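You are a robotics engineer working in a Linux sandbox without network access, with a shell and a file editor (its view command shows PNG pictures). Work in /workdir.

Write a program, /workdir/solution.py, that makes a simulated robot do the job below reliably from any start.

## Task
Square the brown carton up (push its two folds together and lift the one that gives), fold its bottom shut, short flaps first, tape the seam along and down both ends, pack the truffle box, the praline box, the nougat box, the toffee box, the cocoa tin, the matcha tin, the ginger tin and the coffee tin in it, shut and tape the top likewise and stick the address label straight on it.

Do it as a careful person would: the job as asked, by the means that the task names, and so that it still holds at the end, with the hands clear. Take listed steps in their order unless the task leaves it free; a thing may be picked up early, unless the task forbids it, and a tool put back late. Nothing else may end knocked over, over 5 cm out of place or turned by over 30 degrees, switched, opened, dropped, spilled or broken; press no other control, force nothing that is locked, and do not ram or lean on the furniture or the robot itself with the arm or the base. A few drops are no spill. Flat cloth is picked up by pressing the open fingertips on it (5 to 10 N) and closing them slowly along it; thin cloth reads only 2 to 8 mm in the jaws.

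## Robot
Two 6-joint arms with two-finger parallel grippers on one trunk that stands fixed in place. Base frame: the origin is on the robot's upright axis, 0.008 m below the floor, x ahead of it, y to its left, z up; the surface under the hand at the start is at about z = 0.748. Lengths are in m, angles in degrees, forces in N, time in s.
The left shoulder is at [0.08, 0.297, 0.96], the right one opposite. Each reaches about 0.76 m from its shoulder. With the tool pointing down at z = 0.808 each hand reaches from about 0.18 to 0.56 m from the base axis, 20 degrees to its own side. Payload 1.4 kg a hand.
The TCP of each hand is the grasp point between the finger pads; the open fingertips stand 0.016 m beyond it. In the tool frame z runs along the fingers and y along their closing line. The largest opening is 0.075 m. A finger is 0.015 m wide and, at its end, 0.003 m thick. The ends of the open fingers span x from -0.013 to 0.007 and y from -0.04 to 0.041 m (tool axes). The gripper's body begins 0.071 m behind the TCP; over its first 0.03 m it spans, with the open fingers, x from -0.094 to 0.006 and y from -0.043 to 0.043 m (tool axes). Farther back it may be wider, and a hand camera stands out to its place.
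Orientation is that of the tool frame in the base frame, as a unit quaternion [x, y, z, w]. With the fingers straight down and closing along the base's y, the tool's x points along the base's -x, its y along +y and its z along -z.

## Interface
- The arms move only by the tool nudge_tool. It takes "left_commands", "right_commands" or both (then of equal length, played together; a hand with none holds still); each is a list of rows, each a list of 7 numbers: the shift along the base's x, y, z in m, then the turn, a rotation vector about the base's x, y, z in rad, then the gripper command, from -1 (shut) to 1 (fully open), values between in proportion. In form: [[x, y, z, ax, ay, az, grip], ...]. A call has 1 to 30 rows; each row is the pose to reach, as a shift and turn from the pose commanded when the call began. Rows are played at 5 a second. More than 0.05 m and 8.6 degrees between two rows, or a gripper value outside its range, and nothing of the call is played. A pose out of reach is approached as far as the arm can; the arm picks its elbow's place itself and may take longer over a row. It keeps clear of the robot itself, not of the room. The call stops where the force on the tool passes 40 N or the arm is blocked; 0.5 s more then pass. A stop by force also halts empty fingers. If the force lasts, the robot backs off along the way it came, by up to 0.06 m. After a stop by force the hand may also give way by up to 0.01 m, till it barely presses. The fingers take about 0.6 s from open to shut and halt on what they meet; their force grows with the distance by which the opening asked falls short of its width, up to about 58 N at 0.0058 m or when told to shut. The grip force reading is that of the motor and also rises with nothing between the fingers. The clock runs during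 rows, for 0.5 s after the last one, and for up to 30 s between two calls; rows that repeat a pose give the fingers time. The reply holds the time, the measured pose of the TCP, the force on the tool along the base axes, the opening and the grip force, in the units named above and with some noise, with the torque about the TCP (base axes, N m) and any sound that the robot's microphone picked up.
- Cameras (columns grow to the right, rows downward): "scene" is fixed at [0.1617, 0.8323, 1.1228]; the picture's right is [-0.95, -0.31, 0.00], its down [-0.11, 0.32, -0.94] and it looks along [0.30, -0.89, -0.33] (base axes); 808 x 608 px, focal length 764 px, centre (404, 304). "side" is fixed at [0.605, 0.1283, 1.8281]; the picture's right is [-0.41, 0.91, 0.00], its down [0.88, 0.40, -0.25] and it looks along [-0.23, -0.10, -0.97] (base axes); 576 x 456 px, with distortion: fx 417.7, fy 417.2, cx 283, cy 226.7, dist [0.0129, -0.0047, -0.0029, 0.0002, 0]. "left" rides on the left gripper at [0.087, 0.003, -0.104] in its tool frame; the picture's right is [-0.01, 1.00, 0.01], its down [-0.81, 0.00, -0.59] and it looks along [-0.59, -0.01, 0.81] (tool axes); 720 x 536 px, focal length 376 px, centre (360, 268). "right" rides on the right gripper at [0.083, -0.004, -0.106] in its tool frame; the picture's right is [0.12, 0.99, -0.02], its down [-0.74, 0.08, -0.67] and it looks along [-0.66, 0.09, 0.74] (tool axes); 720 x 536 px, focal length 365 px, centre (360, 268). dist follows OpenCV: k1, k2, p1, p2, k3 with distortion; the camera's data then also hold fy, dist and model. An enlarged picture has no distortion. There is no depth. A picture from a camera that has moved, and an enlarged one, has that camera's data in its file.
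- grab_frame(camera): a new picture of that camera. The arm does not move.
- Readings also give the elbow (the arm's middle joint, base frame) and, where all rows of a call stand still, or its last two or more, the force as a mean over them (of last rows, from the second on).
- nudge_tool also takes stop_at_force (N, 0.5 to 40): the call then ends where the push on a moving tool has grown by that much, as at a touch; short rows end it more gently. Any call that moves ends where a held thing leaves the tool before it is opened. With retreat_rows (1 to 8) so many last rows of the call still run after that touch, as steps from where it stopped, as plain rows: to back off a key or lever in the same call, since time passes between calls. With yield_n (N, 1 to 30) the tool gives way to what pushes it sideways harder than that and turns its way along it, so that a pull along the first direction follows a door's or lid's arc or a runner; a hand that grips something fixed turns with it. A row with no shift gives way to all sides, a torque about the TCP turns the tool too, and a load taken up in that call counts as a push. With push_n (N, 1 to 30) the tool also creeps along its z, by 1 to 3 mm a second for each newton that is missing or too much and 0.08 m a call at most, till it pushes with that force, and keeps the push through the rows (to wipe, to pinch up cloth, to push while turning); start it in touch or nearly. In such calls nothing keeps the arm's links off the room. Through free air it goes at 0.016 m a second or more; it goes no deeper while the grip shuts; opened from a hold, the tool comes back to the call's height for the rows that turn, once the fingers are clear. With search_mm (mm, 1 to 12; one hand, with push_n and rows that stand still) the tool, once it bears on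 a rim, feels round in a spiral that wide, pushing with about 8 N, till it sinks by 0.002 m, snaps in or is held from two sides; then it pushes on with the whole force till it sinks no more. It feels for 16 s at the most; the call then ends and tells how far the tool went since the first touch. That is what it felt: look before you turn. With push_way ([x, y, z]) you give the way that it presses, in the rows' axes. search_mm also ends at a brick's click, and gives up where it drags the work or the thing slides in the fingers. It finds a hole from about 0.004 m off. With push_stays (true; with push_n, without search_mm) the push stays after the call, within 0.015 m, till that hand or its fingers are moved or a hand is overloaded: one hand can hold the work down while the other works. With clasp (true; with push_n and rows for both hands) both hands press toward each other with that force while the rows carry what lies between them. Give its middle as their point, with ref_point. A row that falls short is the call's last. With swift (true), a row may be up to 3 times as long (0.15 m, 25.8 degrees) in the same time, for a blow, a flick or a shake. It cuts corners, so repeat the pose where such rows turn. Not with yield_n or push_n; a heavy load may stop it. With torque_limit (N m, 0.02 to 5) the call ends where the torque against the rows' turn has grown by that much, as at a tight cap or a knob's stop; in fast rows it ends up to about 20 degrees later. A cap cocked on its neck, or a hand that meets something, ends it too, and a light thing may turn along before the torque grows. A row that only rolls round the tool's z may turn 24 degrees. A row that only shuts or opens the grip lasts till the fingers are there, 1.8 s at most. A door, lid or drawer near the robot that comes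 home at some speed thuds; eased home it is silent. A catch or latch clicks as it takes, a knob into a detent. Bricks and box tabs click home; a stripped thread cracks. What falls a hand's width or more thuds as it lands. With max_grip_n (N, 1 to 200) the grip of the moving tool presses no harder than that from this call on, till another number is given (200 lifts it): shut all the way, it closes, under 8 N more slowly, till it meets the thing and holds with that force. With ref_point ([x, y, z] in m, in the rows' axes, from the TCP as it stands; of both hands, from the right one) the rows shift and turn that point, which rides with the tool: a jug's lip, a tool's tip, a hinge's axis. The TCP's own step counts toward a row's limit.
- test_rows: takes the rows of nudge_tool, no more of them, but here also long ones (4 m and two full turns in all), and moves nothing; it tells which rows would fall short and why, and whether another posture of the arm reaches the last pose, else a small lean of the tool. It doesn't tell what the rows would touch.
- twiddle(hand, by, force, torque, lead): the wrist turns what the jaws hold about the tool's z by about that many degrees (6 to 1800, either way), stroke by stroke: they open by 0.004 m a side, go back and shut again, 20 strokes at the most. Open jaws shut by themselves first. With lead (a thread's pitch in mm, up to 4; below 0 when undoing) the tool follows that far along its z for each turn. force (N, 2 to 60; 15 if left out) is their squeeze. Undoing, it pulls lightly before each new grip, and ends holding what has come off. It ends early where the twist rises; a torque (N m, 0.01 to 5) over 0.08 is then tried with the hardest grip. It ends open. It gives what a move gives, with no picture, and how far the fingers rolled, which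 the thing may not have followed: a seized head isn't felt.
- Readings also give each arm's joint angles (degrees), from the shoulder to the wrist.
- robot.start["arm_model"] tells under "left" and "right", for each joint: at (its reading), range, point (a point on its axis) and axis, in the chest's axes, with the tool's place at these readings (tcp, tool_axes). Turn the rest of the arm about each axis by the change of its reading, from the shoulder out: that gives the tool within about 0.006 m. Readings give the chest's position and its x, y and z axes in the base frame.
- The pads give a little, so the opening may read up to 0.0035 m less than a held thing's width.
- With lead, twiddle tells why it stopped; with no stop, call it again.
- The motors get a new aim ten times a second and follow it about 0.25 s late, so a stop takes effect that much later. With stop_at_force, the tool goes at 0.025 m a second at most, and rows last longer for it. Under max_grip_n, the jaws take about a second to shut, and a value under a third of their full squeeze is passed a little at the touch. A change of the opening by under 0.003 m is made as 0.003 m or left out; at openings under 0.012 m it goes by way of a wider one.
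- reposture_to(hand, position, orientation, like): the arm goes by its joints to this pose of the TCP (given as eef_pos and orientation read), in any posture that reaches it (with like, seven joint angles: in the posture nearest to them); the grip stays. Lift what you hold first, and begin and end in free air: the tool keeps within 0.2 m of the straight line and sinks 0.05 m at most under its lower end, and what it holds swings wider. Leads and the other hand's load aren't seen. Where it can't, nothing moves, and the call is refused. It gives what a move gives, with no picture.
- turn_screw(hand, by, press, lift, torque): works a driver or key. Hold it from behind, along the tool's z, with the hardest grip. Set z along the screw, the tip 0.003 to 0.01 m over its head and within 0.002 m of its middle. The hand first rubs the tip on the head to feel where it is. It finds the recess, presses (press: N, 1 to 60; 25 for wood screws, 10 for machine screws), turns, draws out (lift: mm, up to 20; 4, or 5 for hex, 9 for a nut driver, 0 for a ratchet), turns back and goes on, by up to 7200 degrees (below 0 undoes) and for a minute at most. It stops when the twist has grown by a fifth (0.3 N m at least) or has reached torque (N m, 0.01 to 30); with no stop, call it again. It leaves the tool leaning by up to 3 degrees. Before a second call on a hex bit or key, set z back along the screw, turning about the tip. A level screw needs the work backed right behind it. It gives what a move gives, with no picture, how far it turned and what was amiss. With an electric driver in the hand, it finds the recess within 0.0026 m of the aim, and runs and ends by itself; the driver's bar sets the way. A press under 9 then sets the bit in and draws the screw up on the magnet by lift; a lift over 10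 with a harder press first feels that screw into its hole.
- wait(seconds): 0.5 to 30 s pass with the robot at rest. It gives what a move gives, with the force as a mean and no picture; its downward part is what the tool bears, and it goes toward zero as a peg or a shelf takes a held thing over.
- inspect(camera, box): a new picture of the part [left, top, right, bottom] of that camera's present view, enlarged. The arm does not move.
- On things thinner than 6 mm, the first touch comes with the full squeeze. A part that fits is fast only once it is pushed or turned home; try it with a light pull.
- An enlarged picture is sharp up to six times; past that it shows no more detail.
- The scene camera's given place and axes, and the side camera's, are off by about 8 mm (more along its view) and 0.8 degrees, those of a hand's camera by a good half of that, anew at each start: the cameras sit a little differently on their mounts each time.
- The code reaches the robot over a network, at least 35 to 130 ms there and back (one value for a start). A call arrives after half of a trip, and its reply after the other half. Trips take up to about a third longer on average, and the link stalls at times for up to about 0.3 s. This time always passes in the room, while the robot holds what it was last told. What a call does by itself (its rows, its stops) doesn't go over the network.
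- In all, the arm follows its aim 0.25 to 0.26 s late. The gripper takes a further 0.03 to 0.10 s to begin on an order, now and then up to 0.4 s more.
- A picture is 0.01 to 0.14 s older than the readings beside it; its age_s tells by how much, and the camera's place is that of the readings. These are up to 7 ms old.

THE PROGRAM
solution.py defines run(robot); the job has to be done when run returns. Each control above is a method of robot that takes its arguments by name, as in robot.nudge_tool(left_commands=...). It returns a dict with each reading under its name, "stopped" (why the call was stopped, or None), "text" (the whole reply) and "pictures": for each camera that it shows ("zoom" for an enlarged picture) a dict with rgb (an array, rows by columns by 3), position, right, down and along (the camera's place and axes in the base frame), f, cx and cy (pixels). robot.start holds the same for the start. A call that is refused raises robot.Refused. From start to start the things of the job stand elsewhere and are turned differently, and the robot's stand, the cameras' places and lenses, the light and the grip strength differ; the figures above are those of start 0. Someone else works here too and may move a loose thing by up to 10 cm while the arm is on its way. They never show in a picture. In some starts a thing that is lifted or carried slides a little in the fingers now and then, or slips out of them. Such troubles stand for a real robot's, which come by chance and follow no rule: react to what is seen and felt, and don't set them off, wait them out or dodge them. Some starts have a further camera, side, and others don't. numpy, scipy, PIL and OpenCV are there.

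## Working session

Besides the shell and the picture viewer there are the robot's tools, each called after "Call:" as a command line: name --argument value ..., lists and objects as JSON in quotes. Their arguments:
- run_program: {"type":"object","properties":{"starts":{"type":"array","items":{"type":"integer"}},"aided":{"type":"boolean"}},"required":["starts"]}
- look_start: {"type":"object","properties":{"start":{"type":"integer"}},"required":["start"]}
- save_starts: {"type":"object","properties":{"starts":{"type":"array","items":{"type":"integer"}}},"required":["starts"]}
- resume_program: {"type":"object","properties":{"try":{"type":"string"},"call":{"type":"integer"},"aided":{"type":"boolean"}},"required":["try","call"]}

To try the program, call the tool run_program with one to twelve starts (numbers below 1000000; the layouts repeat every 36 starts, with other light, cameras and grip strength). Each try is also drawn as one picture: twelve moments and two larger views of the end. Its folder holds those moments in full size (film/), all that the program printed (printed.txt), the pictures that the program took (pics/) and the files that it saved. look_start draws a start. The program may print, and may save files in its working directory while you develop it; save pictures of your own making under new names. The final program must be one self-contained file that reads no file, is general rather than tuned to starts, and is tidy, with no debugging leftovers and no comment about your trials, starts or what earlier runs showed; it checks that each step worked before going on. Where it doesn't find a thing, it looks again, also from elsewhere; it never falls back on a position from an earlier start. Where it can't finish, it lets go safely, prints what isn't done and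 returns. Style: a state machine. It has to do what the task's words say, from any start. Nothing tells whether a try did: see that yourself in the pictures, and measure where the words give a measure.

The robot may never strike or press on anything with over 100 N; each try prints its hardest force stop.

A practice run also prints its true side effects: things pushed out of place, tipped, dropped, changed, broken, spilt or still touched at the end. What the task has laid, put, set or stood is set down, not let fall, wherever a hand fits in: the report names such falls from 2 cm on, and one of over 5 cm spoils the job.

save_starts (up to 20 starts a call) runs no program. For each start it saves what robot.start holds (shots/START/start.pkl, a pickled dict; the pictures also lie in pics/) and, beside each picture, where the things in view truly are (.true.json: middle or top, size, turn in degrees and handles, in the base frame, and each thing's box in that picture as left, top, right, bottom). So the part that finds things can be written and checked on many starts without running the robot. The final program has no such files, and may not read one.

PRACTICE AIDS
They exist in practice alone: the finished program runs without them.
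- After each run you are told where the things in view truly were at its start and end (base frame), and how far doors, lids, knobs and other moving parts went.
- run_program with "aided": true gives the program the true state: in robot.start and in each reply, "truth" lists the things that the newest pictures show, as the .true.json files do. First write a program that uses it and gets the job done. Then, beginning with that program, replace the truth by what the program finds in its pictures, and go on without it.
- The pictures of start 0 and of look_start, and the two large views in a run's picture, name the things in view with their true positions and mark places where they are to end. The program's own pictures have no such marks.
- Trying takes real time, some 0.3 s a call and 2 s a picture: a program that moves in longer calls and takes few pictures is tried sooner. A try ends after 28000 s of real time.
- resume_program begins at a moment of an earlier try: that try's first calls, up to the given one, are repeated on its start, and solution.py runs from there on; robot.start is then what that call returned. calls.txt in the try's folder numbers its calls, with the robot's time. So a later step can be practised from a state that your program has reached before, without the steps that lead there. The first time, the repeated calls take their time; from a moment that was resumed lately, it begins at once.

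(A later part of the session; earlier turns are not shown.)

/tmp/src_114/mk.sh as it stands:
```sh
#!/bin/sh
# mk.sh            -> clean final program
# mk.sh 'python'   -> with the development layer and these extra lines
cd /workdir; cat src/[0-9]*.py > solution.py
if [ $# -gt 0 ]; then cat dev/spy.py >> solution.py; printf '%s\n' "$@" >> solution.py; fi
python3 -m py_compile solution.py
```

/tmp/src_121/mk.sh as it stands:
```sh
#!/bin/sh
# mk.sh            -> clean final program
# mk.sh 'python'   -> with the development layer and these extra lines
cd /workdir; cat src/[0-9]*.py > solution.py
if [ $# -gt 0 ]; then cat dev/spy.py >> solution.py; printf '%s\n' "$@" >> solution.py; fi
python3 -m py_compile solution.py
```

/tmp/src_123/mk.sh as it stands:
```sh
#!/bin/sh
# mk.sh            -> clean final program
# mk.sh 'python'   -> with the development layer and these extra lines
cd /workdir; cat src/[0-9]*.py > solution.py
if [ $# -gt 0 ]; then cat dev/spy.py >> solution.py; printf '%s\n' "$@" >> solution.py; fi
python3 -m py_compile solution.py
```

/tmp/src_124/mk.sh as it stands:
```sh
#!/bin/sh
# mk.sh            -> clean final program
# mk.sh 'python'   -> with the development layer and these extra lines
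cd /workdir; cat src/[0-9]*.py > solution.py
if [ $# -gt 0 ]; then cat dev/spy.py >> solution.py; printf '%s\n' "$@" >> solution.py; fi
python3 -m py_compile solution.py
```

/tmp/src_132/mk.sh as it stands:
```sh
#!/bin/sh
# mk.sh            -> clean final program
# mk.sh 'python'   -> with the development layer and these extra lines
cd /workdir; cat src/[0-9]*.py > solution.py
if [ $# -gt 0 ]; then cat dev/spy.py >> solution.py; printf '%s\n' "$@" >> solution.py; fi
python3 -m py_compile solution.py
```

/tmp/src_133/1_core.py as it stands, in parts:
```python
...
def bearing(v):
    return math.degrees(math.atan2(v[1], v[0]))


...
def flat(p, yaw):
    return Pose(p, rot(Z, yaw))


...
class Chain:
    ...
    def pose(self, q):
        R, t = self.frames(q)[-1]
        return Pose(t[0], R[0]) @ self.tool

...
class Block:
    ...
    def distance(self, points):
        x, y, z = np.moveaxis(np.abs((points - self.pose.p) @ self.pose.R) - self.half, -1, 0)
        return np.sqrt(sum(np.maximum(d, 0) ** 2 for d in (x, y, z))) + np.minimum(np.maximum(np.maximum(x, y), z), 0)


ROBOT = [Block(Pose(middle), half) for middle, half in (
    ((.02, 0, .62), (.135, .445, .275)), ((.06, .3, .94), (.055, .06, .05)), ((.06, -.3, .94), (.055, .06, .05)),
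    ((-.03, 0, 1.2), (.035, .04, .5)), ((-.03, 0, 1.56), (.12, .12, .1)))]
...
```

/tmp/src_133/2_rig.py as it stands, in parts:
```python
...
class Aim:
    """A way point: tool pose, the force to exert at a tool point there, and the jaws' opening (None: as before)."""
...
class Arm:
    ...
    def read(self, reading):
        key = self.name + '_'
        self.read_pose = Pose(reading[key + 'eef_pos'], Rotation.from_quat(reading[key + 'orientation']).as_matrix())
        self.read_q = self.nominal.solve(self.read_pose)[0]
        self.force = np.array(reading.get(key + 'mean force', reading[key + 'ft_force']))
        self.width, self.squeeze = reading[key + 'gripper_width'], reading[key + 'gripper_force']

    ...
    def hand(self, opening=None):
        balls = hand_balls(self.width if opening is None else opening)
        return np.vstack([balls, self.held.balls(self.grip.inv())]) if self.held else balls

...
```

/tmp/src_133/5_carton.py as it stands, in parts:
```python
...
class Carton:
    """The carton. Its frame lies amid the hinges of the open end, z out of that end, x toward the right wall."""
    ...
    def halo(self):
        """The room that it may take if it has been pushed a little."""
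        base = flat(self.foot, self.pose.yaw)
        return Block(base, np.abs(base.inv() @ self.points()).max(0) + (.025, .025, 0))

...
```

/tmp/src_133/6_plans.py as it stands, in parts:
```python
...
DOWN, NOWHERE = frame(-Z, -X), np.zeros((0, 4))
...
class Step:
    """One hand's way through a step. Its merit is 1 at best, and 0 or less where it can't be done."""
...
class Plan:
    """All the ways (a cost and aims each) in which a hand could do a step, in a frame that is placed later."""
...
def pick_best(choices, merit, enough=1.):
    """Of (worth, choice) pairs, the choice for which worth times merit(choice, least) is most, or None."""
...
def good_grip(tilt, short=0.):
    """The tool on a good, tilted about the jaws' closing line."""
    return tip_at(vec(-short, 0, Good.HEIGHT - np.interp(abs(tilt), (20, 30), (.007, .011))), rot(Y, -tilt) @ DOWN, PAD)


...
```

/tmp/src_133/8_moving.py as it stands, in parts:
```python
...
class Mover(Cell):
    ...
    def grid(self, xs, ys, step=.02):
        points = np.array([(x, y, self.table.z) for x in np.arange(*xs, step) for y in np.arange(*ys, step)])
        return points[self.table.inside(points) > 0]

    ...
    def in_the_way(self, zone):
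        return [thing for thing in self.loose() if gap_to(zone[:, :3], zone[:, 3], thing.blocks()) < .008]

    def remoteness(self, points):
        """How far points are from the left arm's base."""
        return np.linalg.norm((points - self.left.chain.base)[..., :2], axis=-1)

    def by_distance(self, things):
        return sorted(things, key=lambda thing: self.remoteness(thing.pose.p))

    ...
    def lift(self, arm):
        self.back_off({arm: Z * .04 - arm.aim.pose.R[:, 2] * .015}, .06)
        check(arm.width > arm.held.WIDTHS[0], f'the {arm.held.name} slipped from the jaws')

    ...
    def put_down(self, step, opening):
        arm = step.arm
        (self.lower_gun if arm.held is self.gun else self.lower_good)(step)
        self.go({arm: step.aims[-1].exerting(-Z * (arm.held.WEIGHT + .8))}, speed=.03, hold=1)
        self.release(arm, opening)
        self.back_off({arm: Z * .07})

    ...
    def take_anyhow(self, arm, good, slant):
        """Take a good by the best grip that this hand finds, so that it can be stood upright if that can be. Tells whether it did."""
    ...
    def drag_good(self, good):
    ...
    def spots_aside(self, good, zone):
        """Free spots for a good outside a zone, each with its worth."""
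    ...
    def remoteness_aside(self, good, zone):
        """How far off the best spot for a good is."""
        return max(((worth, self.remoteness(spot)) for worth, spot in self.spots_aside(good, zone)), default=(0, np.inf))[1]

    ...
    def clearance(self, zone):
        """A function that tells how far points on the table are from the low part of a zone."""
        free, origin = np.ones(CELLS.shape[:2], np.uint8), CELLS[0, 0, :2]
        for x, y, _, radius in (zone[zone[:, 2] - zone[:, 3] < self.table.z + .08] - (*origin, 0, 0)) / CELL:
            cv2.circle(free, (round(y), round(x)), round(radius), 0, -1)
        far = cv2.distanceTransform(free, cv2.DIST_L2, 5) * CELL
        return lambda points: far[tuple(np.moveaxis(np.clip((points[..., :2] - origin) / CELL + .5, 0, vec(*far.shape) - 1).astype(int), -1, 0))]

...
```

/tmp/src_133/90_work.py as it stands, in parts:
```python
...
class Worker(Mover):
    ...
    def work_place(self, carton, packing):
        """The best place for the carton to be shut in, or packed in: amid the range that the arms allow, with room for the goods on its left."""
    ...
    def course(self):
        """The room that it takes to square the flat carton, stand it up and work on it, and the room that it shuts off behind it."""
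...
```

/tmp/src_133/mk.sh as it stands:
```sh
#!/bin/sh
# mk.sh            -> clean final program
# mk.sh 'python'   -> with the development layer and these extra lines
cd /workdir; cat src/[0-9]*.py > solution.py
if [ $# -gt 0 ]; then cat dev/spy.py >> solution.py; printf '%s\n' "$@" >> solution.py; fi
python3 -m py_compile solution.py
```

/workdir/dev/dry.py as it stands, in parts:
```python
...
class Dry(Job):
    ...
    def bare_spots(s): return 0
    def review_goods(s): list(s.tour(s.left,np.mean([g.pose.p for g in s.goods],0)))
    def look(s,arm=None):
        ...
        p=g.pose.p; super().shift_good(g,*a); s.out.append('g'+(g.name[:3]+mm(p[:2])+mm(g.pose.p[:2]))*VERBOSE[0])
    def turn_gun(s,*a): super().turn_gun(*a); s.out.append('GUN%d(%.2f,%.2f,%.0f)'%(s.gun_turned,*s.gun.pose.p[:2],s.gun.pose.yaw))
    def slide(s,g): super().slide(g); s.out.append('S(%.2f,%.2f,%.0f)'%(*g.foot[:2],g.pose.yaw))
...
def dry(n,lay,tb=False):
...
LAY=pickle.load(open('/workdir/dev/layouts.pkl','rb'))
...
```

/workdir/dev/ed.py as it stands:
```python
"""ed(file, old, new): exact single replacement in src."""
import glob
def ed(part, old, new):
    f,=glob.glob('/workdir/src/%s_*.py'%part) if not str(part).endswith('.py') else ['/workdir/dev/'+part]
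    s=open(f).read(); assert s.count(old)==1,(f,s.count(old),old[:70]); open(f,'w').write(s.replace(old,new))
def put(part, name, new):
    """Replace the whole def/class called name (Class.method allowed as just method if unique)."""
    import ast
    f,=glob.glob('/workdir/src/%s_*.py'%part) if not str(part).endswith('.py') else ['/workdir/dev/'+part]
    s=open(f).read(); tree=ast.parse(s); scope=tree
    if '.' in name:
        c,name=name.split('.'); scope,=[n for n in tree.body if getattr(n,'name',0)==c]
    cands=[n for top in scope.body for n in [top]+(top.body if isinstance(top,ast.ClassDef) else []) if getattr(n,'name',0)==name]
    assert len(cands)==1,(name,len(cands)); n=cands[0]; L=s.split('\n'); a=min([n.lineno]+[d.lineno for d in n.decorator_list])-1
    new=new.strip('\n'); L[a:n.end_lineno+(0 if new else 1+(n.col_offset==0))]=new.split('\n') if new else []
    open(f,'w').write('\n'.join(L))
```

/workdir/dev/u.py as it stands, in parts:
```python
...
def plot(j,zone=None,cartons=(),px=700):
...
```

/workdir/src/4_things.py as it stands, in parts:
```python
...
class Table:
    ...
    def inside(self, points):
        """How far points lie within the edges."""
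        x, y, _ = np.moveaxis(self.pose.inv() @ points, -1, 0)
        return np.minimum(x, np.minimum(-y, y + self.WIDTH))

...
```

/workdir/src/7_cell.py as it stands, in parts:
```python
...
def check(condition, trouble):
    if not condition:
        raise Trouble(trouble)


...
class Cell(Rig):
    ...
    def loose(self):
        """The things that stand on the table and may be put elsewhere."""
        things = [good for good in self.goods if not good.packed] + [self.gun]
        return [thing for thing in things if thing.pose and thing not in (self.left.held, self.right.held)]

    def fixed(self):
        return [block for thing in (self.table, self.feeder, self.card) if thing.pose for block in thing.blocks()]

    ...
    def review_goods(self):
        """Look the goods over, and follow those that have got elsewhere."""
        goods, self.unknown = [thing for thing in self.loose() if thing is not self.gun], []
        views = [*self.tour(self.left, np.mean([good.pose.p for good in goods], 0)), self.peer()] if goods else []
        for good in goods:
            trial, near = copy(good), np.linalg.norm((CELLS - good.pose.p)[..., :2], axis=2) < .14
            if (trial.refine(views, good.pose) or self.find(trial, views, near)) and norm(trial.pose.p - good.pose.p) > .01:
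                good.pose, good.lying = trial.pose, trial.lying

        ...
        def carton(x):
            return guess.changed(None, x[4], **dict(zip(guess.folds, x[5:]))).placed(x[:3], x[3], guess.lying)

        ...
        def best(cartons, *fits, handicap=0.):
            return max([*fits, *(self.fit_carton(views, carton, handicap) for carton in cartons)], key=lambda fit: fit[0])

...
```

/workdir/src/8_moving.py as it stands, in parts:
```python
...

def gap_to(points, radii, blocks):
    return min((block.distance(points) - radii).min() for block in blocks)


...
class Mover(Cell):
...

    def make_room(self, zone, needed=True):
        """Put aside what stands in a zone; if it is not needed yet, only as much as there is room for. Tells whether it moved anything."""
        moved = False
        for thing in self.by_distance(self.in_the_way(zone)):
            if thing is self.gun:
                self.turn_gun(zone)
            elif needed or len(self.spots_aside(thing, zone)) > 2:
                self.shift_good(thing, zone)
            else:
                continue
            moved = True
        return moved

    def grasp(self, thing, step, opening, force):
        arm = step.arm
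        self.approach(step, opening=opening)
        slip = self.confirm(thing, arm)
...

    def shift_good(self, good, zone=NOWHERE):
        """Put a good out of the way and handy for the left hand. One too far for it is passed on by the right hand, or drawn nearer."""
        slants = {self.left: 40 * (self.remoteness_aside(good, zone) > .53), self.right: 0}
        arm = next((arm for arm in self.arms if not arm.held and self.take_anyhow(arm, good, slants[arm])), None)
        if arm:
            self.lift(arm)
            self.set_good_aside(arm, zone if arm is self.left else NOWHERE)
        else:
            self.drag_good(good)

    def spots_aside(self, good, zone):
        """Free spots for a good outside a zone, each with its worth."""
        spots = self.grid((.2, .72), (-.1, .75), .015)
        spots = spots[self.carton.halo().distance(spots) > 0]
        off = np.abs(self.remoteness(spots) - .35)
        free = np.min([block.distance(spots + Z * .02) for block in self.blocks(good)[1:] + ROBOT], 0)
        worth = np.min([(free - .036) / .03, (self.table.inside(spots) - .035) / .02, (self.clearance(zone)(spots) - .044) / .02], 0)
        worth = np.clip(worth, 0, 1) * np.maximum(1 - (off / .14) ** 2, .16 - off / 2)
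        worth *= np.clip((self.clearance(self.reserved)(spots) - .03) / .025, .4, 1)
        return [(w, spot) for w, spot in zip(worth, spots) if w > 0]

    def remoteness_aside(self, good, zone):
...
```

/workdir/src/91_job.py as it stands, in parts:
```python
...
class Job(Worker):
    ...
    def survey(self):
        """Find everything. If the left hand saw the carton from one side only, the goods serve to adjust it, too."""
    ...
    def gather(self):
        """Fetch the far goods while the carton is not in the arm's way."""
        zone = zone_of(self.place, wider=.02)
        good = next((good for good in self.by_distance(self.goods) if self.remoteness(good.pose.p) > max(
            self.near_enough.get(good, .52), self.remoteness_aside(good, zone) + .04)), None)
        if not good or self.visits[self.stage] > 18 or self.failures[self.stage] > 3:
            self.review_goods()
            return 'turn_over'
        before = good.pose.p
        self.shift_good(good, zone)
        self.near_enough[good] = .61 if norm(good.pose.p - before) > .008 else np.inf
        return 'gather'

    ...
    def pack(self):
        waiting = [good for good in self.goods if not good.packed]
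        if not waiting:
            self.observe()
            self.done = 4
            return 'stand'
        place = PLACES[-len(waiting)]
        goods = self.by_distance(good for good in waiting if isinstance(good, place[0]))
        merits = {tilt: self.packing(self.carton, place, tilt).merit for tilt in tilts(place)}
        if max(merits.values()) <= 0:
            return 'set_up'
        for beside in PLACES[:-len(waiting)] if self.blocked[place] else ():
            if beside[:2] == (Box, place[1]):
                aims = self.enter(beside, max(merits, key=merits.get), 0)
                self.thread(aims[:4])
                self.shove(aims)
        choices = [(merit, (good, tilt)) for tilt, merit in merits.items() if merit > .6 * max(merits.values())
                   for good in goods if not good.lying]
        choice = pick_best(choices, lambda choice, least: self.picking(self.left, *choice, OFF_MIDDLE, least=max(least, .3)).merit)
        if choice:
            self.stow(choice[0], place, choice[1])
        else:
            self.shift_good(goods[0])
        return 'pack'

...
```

```bash
cd /workdir && dev/q <<'E'
from dry import *
j=Dry(23,LAY[23]); j.survey()
j.places = [j.work_place(Carton(closed=closed), packing) for closed, packing in ((False, False), (True, True), (True, False))]
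z=j.course(); a=plot(j,z,j.places,600)
px=600
def P(p): return (int((.8-p[1])*px),int((.95-p[0])*px))
for r in (.5,.66): cv2.circle(a,P(j.left.chain.base),int(r*px),(255,255,0),1)
cv2.circle(a,P(j.right.chain.base),int(.66*px),(0,255,255),1)
for w,s in j.spots_aside(j.goods[0],z): cv2.circle(a,P(s),2,(0,0,255),-1)
cv2.imwrite('/tmp/g.png',a)
E
sed -n 215,412p src/8_moving.py
```

```text
        room = min((min(gaps) - min(first - .008, 0)) / .015, (self.table.inside(frames[-1] @ Gun.BALANCE) - .03) / .02)
        step = towing_plan().best(self.right, frames, blocks, None, least) if room > least else Step()
        step.merit = min(step.merit, room)
        return step

    def tow_gun(self, shift):
        arm, gun = self.right, self.gun
        step = self.towing(gun.pose, shift)
        check(step.merit > 0, 'the hand cannot draw the tape gun along')
        self.approach(step, opening=0)
        slip = self.confirm(gun, arm)
        self.gun_home, aims = self.gun_home or gun.pose, [aim.within(slip) for aim in step.aims]
        self.go({arm: aims[1:4]}, speed=.04, hold=1)
        self.go({arm: [aim.exerting(aim.force + unit(shift) * 2.5) for aim in aims[3:]]}, speed=.04, hold=1)
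        guess = gun.pose + (shift - arm.lag() * (1, 1, 0))
        self.back_off({arm: Z * .06})
        self.relocate(gun, arm, guess)

    def free_gun(self, grips):
        """Draw the gun to the nearest place where the hand gets at its handle with one of these grips."""
        def merit(choice, least):
            way, far, start = heading(choice[0]), choice[1], self.gun.pose
            value = max(min(self.gun_step(start + way * (far - short), reverse).merit for short in (0, .008)) for reverse in grips)
            return min(value, self.towing(start, way * far, least).merit) if value > least else value

        choice = pick_best([(1 - far * 3, (way, far)) for way, far in product(range(0, 360, 6), np.geomspace(.02, .25, 16))], merit, .5)
        check(choice, 'the hand cannot get at the tape gun')
        self.tow_gun(heading(choice[0]) * choice[1])

    def gun_spot(self, zone, grips):
        """A free place for the gun in which the hand reaches it with these grips."""
        blocks, gun, choices = self.blocks(self.gun)[1:] + ROBOT, self.gun, []
        handles, needed, wanted = self.grid((.16, .6), (-.8, .1), .015), self.clearance(zone), self.clearance(self.reserved)
        for yaw in range(-180, 180, 8):
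            R = rot(Z, yaw)
            places = handles - R @ vec(-.03, 0, 0)
            reach = np.min([self.right.chain.solve_all(places + R @ grip.p + Z * z, np.tile(R @ grip.R, (len(places), 1, 1)))[1]
                            for grip in map(gun_grip, grips) for z in (0, .06)], 0)
            places, reach = places[reach > 4], reach[reach > 4]
            centres = places[:, None] + gun.BALLS[:, :3] @ R.T
            free = np.min([(block.distance(centres) - gun.BALLS[:, 3]).min(1) for block in blocks], 0)
            worth = np.min([np.minimum(reach / 16, 1), (free - .004) / .02, (self.table.inside(centres[:, :15]).min(1) - .01) / .03,
                            ((needed(centres) - gun.BALLS[:, 3]).min(1) - .012) / .025], 0)
            worth *= np.clip((wanted(centres) - gun.BALLS[:, 3]).min(1) / .025, .3, 1)
            worth *= 1 - np.linalg.norm(places - gun.pose.p, axis=1) * .4 - (places[:, 1] + .8) * .4
            choices += [(w, Pose(place, R)) for w, place in zip(worth, places) if w > 0]
        return pick_best(choices, lambda pose, _: min(self.gun_step(pose, reverse, self.places).merit for reverse in grips))

    def turn_gun(self, zone=NOWHERE):
        """Lay the gun where it can be taken either way round, or at least out of the way."""
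        turned = self.gun_spot(zone, (False, True))
        spot, grips = turned or self.gun_spot(zone, (False,)), (False, True)[:1 + bool(turned)]
        check(spot, 'there is no room to lay the tape gun')
        if all(self.gun_step(self.gun.pose, reverse).merit <= .1 for reverse in grips):
            self.free_gun(grips)
        self.take_gun(max(grips, key=lambda reverse: min(self.gun_step(self.gun.pose, reverse).merit, .1)))
        self.lay_gun(spot)
        self.gun_turned = bool(turned)

    def home_for_gun(self, carton):
        """The gun's own place, one close by that the hand has more room at, or the one it was drawn to; and its merit with the carton here."""
        blocks, column = self.fixed() + carton.blocks(), [Block(flat(carton.foot, carton.pose.yaw), (LONG / 2, SHORT / 2, 1))]

        def merit(pose, least=0.):
            balls = self.gun.balls(pose)
            room = min(gap_to(balls[:, :3], balls[:, 3], column) / .04, gap_to(balls[:, :3], balls[:, 3], blocks[1:]) / .01)
            return min(room, gun_plan(False).best(self.right, pose, blocks, None, least).merit) if room > least else 0

        pose = pick_best([(1 - norm((x, y)) * 20 - abs(turn) / 50, self.gun_home @ flat((x, y, 0), turn)) for x, y, turn in product(
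            (-.01, 0, .01, .02, .03), (-.01, 0, .01), (-16, -8, 0, 8, 16))] + [(.05, self.gun_taken or self.gun_home)], merit, .6)
        return pose, merit(pose) if pose else 0

    def lay_gun(self, pose):
        arm = self.right
        self.put_down(Step(1, arm, [Aim(pose @ arm.grip + Z * z) for z in (.045, 0)], arm.hand()), .045)

    # the carton

    def carrying(self, carton, goal, least=0.):
        """The best pinch of a flap by which the carton gets to a goal, and the carton on that way."""
        leads = (20, 20, 20, 20, 16, 10, 0) if carton.lying else (0,) * 5
        shares = np.linspace(0, 1, len(leads))
        stages = [between(carton, goal, share, .008 * carton.lying * (0 < share < 1)) for share in shares]
        blocks, frames = self.surroundings(), [stage.pose for stage in stages[:1] + stages]
        room = min(min(gap_to(stage.points(), 0, blocks[1:] + ROBOT) for stage in stages[1:]) / .015, 1)
        if room <= least:
            return Step(), stages
        step = finest(pinch_plan(side, round(carton.corner), leads).best(arm, frames, blocks, None, least)
                      for arm in self.arms for side in (('back',) if carton.lying else SIDES + ENDS * carton.closed)
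                      if abs(carton.folds[side]) < 25)
        step.merit = min(step.merit, room)
        return step, stages

    def goal_toward(self, carton, target):
        """Where to stand the carton next: at the target if one carry gets it there, else as near as can be."""
        choices = [(1 - abs(wrap(yaw - carton.pose.yaw)) / 900, (target.foot, yaw)) for yaw in (target.pose.yaw, target.pose.yaw + 180)]
        choices += [(.45 - norm(foot - target.foot) - abs(wrap(yaw - target.pose.yaw, 180)) / 500, (foot, yaw))
                    for foot in self.grid((.28, .58), (-.2, .2), .04) for yaw in carton.pose.yaw + np.arange(-60, 61, 20)]

        def merit(choice, least):
            goal = carton.placed(*choice)
            room = self.room_for(goal)
            return room if room <= least else min(room, self.carrying(carton, goal, least)[0].merit)

        choice = pick_best(choices, merit, .7)
        return choice and carton.placed(*choice)

    def fit_for_standing(self, carton, target, least=0.):
        """How well a lying carton can be stood up, at best right at the target."""
        goals = ((1, target.foot, target.pose.yaw), (.7, carton.foot + carton.pose.R[:, 2] * .03, carton.pose.yaw))
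        return max(worth * self.carrying(carton, carton.placed(foot, yaw), least)[0].merit for worth, foot, yaw in goals)

    def sliding(self, start, goal, least=0.):
        frames = [flat(carton.foot, carton.pose.yaw) for carton in (between(start, goal, share) for share in (0, 0, 0, 0, .25, .5, .75, 1))]
        blocks = self.table.blocks(.011) + self.surroundings()[1:]
        shape = round(start.corner), start.lying, start.closed, *(round(fold / 45) * 45 for fold in start.folds.values())
        if start.collapsed:
            pairs = [[pressing_plan(arm.side, middle) for arm in self.arms] for middle in (0, -.09, .09)]
        else:
            pairs = [[sliding_plan(arm.side, arm.side * across, *shape) for arm in self.arms] for across in ((0,) if start.lying else (1, -1))]
        return max(([plan.best(arm, frames, blocks, None, least) for plan, arm in zip(pair, self.arms)] for pair in pairs),
                   key=lambda steps: min(step.merit for step in steps))

    def sliding_goal(self, start, fitness, scope=1, wish=None):
        """A fit place to which both hands can slide the carton, as near as can be to its start or to a wish."""
        wish = wish or start

        def merit(choice, least):
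            goal = start.placed(*choice, start.lying)
            value = self.room_for(goal)
            if value > least:
                value = min(value, fitness(goal, least))
            return min(value, *(step.merit * 1.5 for step in self.sliding(start, goal, least / 1.5))) if value > least else value

        choice = pick_best([(1 - (norm(foot - wish.foot) * 2 + abs(turn) / 150) / scope, (foot, wish.pose.yaw + turn))
                            for foot in self.grid((.34, .56), (-.16, .2), .03 * scope) for turn in range(-30 * scope, 16, 15)], merit, .6)
        check(choice, 'there is no room to slide the carton to')
        return start.placed(*choice, start.lying)

    def next_rest(self, carton, target, care=1.):
        """Where the carton goes next on its way to a target, and the steps and stages of that move."""
        if carton.lying and self.fit_for_standing(carton, target) < .4 * care:
            goal = self.sliding_goal(carton, lambda goal, least: self.fit_for_standing(goal, target, least / .75) * .75)
            return goal, self.sliding(carton, goal), [between(carton, goal, share) for share in (.3, .6, 1)]
        goal = self.goal_toward(carton, target)
        check(goal, 'the hands cannot carry the carton from where it is')
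        step, stages = self.carrying(carton, goal)
        return goal, [step], stages[1:]

    def slide(self, goal):
        """Take the carton between both hands and slide it over the table."""
        steps = self.sliding(self.carton, goal)
        check(min(step.merit for step in steps) > 0, 'the hands cannot slide the carton')
        self.make_room(zone_of(*steps, goal, between(self.carton, goal, .5)))
        self.approach(*steps, opening=0 if goal.lying else .04)
        self.confirm_carton()
        self.carton, self.likely = goal, [self.carton]
        self.go({step.arm: step.aims[1:4] for step in steps}, speed=.04, hold=1)
        self.go({step.arm: step.aims[4:] for step in steps}, speed=.05, spin=15, hold=1)
        if goal.collapsed:
            return self.back_off(dict.fromkeys(self.arms, Z * .035))
        inward = {arm: unit(arm.aim.force * (1, 1, 0)) for arm in self.arms}
        for _ in range(0 if goal.lying else 2):
            give = np.mean([arm.lag() @ inward[arm] for arm in self.arms])
            for arm in self.arms:
                arm.urge((arm.lag() - inward[arm] * give) * (.8, .8, 0))
            self.play({arm: [arm.aim] * 2 for arm in self.arms})
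        self.back_off({arm: Z * .01 - inward[arm] * (.025 if goal.lying else .035) for arm in self.arms})

    def pinch(self, *steps):
        self.approach(*steps, opening=.045)
        self.confirm_carton()
        self.go({step.arm: step.aims[1] for step in steps}, speed=.06, hold=1)
        self.settle(*(step.arm for step in steps), tolerance=.003)
        for arm in (step.arm for step in steps):
            if self.carton.lying:
                self.nip(arm, arm.aim + Z * .045 * norm(arm.aim.pose.R[:2, 1]))
            else:
                self.jaws(arm, 0, hold=4, max_grip_n=200)
            check(arm.width < .008, 'the flap is not in the jaws')

    def unpinch(self, *arms):
        self.go({arm: arm.aim.exerting(opening=.035) for arm in arms}, hold=3)
        self.back_off({arm: Z * .03 - arm.aim.pose.R[:, 2] * .03 for arm in arms}, .06)

    def carry_toward(self, target, care):
        """Take the carton by a flap and stand it at the target, or else bring it nearer to that."""
        goal, steps, stages = self.next_rest(self.carton, target, care)
        if goal.lying:
            return self.slide(goal)
        step, = steps
        self.make_room(zone_of(step, *stages))
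        self.pinch(step)
        self.carton, self.likely = goal.facing(target.pose.yaw), [self.carton]
        stopped = self.go({step.arm: step.aims[2:]}, speed=.07, spin=20, hold=2)
        self.settle(step.arm, tolerance=.004, tries=1)
        self.unpinch(step.arm)
        check(not stopped, f'the carton was not carried all the way: {stopped}')
```

View /tmp/g.png

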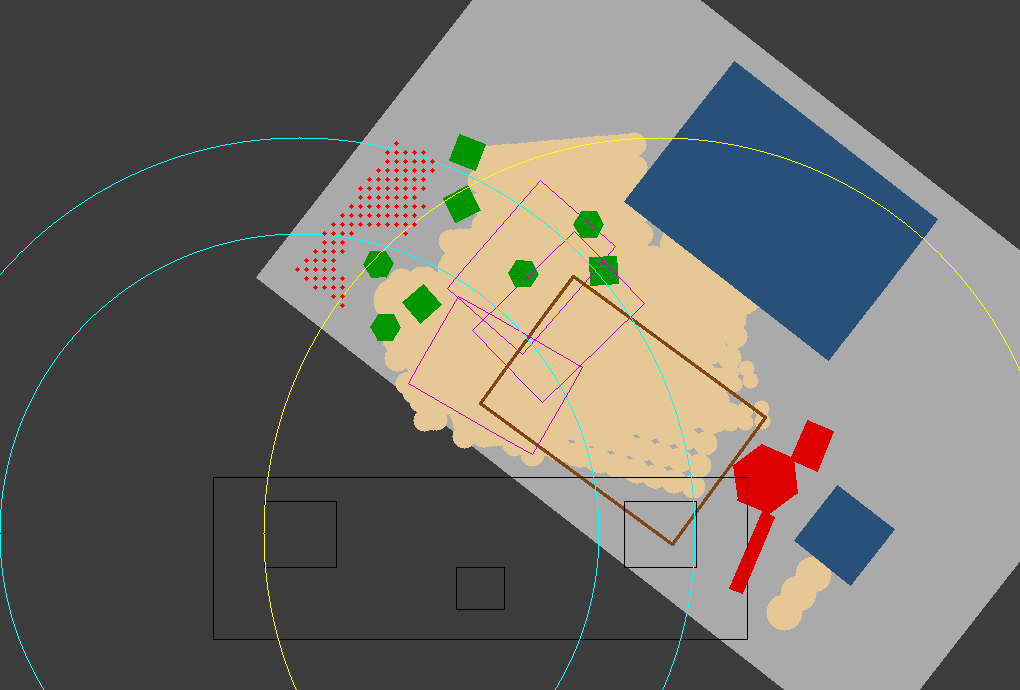

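```bash
cd /workdir && dev/q <<'E'
from ed import *
put(8,'Mover.make_room','''
    def make_room(self, zone, needed=True):
        """Put aside what stands in a zone; if it is not needed yet, only as much as there is room for. Tells whether it moved anything."""
        moved = False
        for thing in self.by_distance(self.in_the_way(zone)):
            if thing is self.gun:
                self.turn_gun(zone)
            elif self.remoteness_aside(thing, zone) < CROWDED:
                self.shift_good(thing, zone)
            elif not self.park_good(thing, zone):
                if not needed:
                    continue
                self.shift_good(thing, zone)
            moved = True
        return moved
''')
put(8,'Mover.shift_good','''
    def shift_good(self, good, zone=NOWHERE):
        """Put a good out of the way and handy for the left hand. One too far for it is passed on by the right hand, or drawn nearer."""
        far = self.remoteness_aside(good, zone) > .53 or self.putting(self.left, good, good_grip(0), zone).merit <= 0
        slants = {self.left: 40 * far, self.right: 0}
        arm = next((arm for arm in self.arms if not arm.held and self.take_anyhow(arm, good, slants[arm])), None)
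        if arm:
            self.lift(arm)
            self.set_good_aside(arm, zone if arm is self.left else NOWHERE)
        else:
            self.drag_good(good)

    def park_good(self, good, zone):
        """Once the gun has its place, the right hand may keep a good on its own side till there is room for it. Tells whether it did."""
        arm = self.right
        taken = self.gun_turned and self.putting(arm, good, good_grip(30), zone, -1).merit > 0 and self.take_anyhow(arm, good, 30)
        if taken:
            self.lift(arm)
            self.set_good_aside(arm, zone, -1)
        return taken
''')
put(8,'Mover.spots_aside','''
    def spots_aside(self, good, zone, side=1):
        """Free spots for a good outside a zone, on the left side of the table or on the right, each with its worth."""
        spots = self.grid((.2, .72), (-.1, .75) if side > 0 else (-.9, -.45), .015)
        spots = spots[self.carton.halo().distance(spots) > 0]
        off = np.abs(self.remoteness(spots * (1, side, 1)) - (.35 if side > 0 else .48))
        free = np.min([block.distance(spots + Z * .02) for block in self.blocks(good)[1:] + ROBOT], 0)
        worth = np.min([(free - .036) / .03, (self.table.inside(spots) - .035) / .02, (self.clearance(zone)(spots) - .044) / .02], 0)
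        worth = np.clip(worth, 0, 1) * np.maximum(1 - (off / .14) ** 2, .16 - off / 2)
        worth *= np.clip((self.clearance(self.reserved)(spots) - .03) / .025, .4, 1)
        return [(w, spot) for w, spot in zip(worth, spots) if w > 0]
''')
put(8,'Mover.set_good_aside','''
    def putting(self, arm, good, grip, zone, side=1):
        """The step by which a hand with this grip sets a good down in the best spot."""
        plan = Plan([(good.lying * abs(yaw - 180) / 30, [Aim(flat(Z * z, yaw) @ grip) for z in (.05, 0)]) for yaw in range(0, 360, 15)], .064)
        blocks = self.blocks(good)
        spot = pick_best([(worth, flat(spot, bearing(spot - arm.chain.base))) for worth, spot in self.spots_aside(good, zone, side)],
                         lambda spot, least: plan.best(arm, spot, blocks, None, least).merit)
        return plan.best(arm, spot, blocks) if spot else Step()

    def set_good_aside(self, arm, zone=NOWHERE, side=1):
        step = self.putting(arm, arm.held, arm.grip, zone, side)
        check(step.merit > 0, f'there is no room to put the {arm.held.name} aside')
        self.put_down(step, min(arm.width + .018, Arm.FULL))
''')
ed(8,'''def gap_to(points''','''CROWDED = .58


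def gap_to(points''')
ed('dry.py',"    def turn_gun(s,*a)","""    def park_good(s,g,*a):
        p=g.pose.p; r=super().park_good(g,*a); s.out.append('PARK'+(g.name[:3]+mm(p[:2])+mm(g.pose.p[:2]))*bool(r)); return r
    def turn_gun(s,*a)""")
E
dev/q <<'E'
from dry import *
VERBOSE[0]=1
dry(23,LAY[23])
E
```

```text
23 ok cpu 72 sim 2130 survey:1.0 gcof(405,158)(470,245) gtof(445,97)(515,290) ggin(495,-72)(590,215) gnou(611,31)(590,125) PARK PARK PARK PARK PARK PARK TOW(103,-75) D GUN1(0.13,-0.74,-148) prepare:0.4/35s gpra(499,-205)(380,125) S(0.37,-0.16,-85) gpra(380,125)(560,35) square:0.3 PARKpra(560,35)(320,-705) PARKmat(577,-181)(245,-765) S(0.43,-0.10,-85) C(0.38,-0.10,-85) C(0.42,-0.13,-46) stand:0.2/5s fold:0.7/4s tape:0.7 check_tape:1.0 ggin(590,215)(410,170) D gtru(697,22)(673,32) gtru(673,32)(590,215) gpra(320,-705)(320,50) gmat(245,-765)(260,-25) gather:0.1/4s S(0.43,-0.13,-76) turn_over:0.4/6s gpra(320,50)(470,110) gmat(260,-25)(680,125) C(0.33,-0.03,-120) set_up:0.8 gtru(590,215)(515,290) gnou(590,125)(470,110) gmat(680,125)(470,245) pack:0.2/4s C(0.51,-0.08,-41) stand:0.9 fold:0.7 tape:0.7 check_tape:1.0 S(0.34,-0.10,-71) label:0.5/5s TOW(-95,69) D return_gun:0.9 clear_hands:1.0
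```

```bash
cd /workdir && dev/q <<'E'
from ed import *
ed(91,'''            self.turn_gun(zone)
        return 'square'
''','''            self.turn_gun(zone)
        for good in self.goods:
            if good in self.in_the_way(zone):
                self.park_good(good, zone)
        return 'square'
''')
ed(91,"good = next((good for good in self.by_distance(self.goods) if","good = next((good for good in self.by_distance(self.waiting()) if")
ed(7,'''    def fixed(self):''','''    def waiting(self):
        """The goods on the table, but for those that are parked on the right."""
        return [thing for thing in self.loose() if thing is not self.gun and thing.pose.p[1] > self.right.chain.base[1] - .05]

    def fixed(self):''')
ed(7,"goods, self.unknown = [thing for thing in self.loose() if thing is not self.gun], []","goods, self.unknown = self.waiting(), []")
ed(91,'''        waiting = [good for good in self.goods if not good.packed]
        if not waiting:''','''        outside = [good for good in self.goods if not good.packed]
        if not outside:''')
s=open('/workdir/src/91_job.py').read().replace('len(waiting)','len(outside)').replace('good in waiting if','good in outside if'); open('/workdir/src/91_job.py','w').write(s)
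ed('dry.py',"s.out.append('PARK'+(g.name[:3]+mm(p[:2])+mm(g.pose.p[:2]))*bool(r))","s.out+=['PARK'+g.name[:3]+mm(p[:2])+mm(g.pose.p[:2])]*bool(r)")
ed('dry.py',"np.mean([g.pose.p for g in s.goods],0)","np.mean([g.pose.p for g in s.waiting()],0)")
E
grep -n "waiting" src/*.py | cut -c1-140; dev/q <<'E'
from dry import *
VERBOSE[0]=1
dry(23,LAY[23])
E
```

```text
src/2_rig.py:254:        waiting = list(goals)
src/2_rig.py:255:        while waiting:
src/2_rig.py:256:            for arm in waiting:
src/2_rig.py:258:                apart = gap_between(arm.balls(ends[arm]), space.other)[0] > (0 if waiting[1:] else -.035)
src/2_rig.py:265:            waiting.remove(arm)
src/7_cell.py:44:    def waiting(self):
src/7_cell.py:164:        goods, self.unknown = self.waiting(), []
src/91_job.py:168:        good = next((good for good in self.by_distance(self.waiting()) if self.remoteness(good.pose.p) > max(
23 ok cpu 68 sim 2038 survey:1.0 gcof(405,158)(470,245) gtof(445,97)(515,290) ggin(495,-72)(590,215) gnou(611,31)(590,125) TOW(103,-75) D GUN1(0.13,-0.74,-148) PARKpra(499,-205)(320,-705) PARKmat(577,-181)(245,-765) prepare:0.4/36s S(0.37,-0.16,-85) square:0.9 S(0.43,-0.10,-85) C(0.38,-0.10,-85) C(0.42,-0.13,-46) stand:0.2/4s fold:0.7/4s tape:0.7 check_tape:1.0 ggin(590,215)(410,170) D gtru(697,22)(673,32) gtru(673,32)(590,215) gather:0.1 S(0.43,-0.13,-76) turn_over:0.4/6s C(0.33,-0.03,-120) set_up:0.9 gtru(590,215)(515,290) gnou(590,125)(470,110) gpra(320,-705)(470,-85) gpra(470,-85)(455,110) gpra(455,110)(515,290) gmat(245,-765)(470,-85) gmat(470,-85)(470,245) pack:0.2/5s C(0.51,-0.08,-41) stand:0.9 fold:0.7 tape:0.7 check_tape:1.0 S(0.34,-0.10,-71) label:0.5/5s TOW(-95,69) D return_gun:0.9 clear_hands:1.0
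```

```bash
cd /workdir && dev/dr.sh 24 33 && src/mk.sh "def UNTIL(job): return sum(job.failures.values())>24 or max(job.failures.values(),default=0)>6 or job.n>2200" && tail -3 solution.py
```

```text
33 ok cpu 44 sim 1692 g g g g GUN1(.46,-.62,28)/17s S(.43,-.01,-86) C(.38,-.01,-86) C(.42,-.13,-46) stand:.5 S(.43,-.13,-76) turn_over:.4/7s C(.42,.05,-120) set_up:.3 g pack:.3/3s C(.48,-.13,-44) S(.40,-.10,-74) label:.5/4s
24 ok cpu 35 sim 1720 g g GUN1(.25,-.67,-4) g g prepare:.3/13s C(.43,-.13,-46) stand:.5 g S(.43,-.13,-76) turn_over:.4/5s C(.40,.04,-96) C(.42,.05,-120) g g pack:.3 C(.48,-.13,-44)
def UNTIL(job): return False
RESUME = 0
def UNTIL(job): return sum(job.failures.values())>24 or max(job.failures.values(),default=0)>6 or job.n>2200
```

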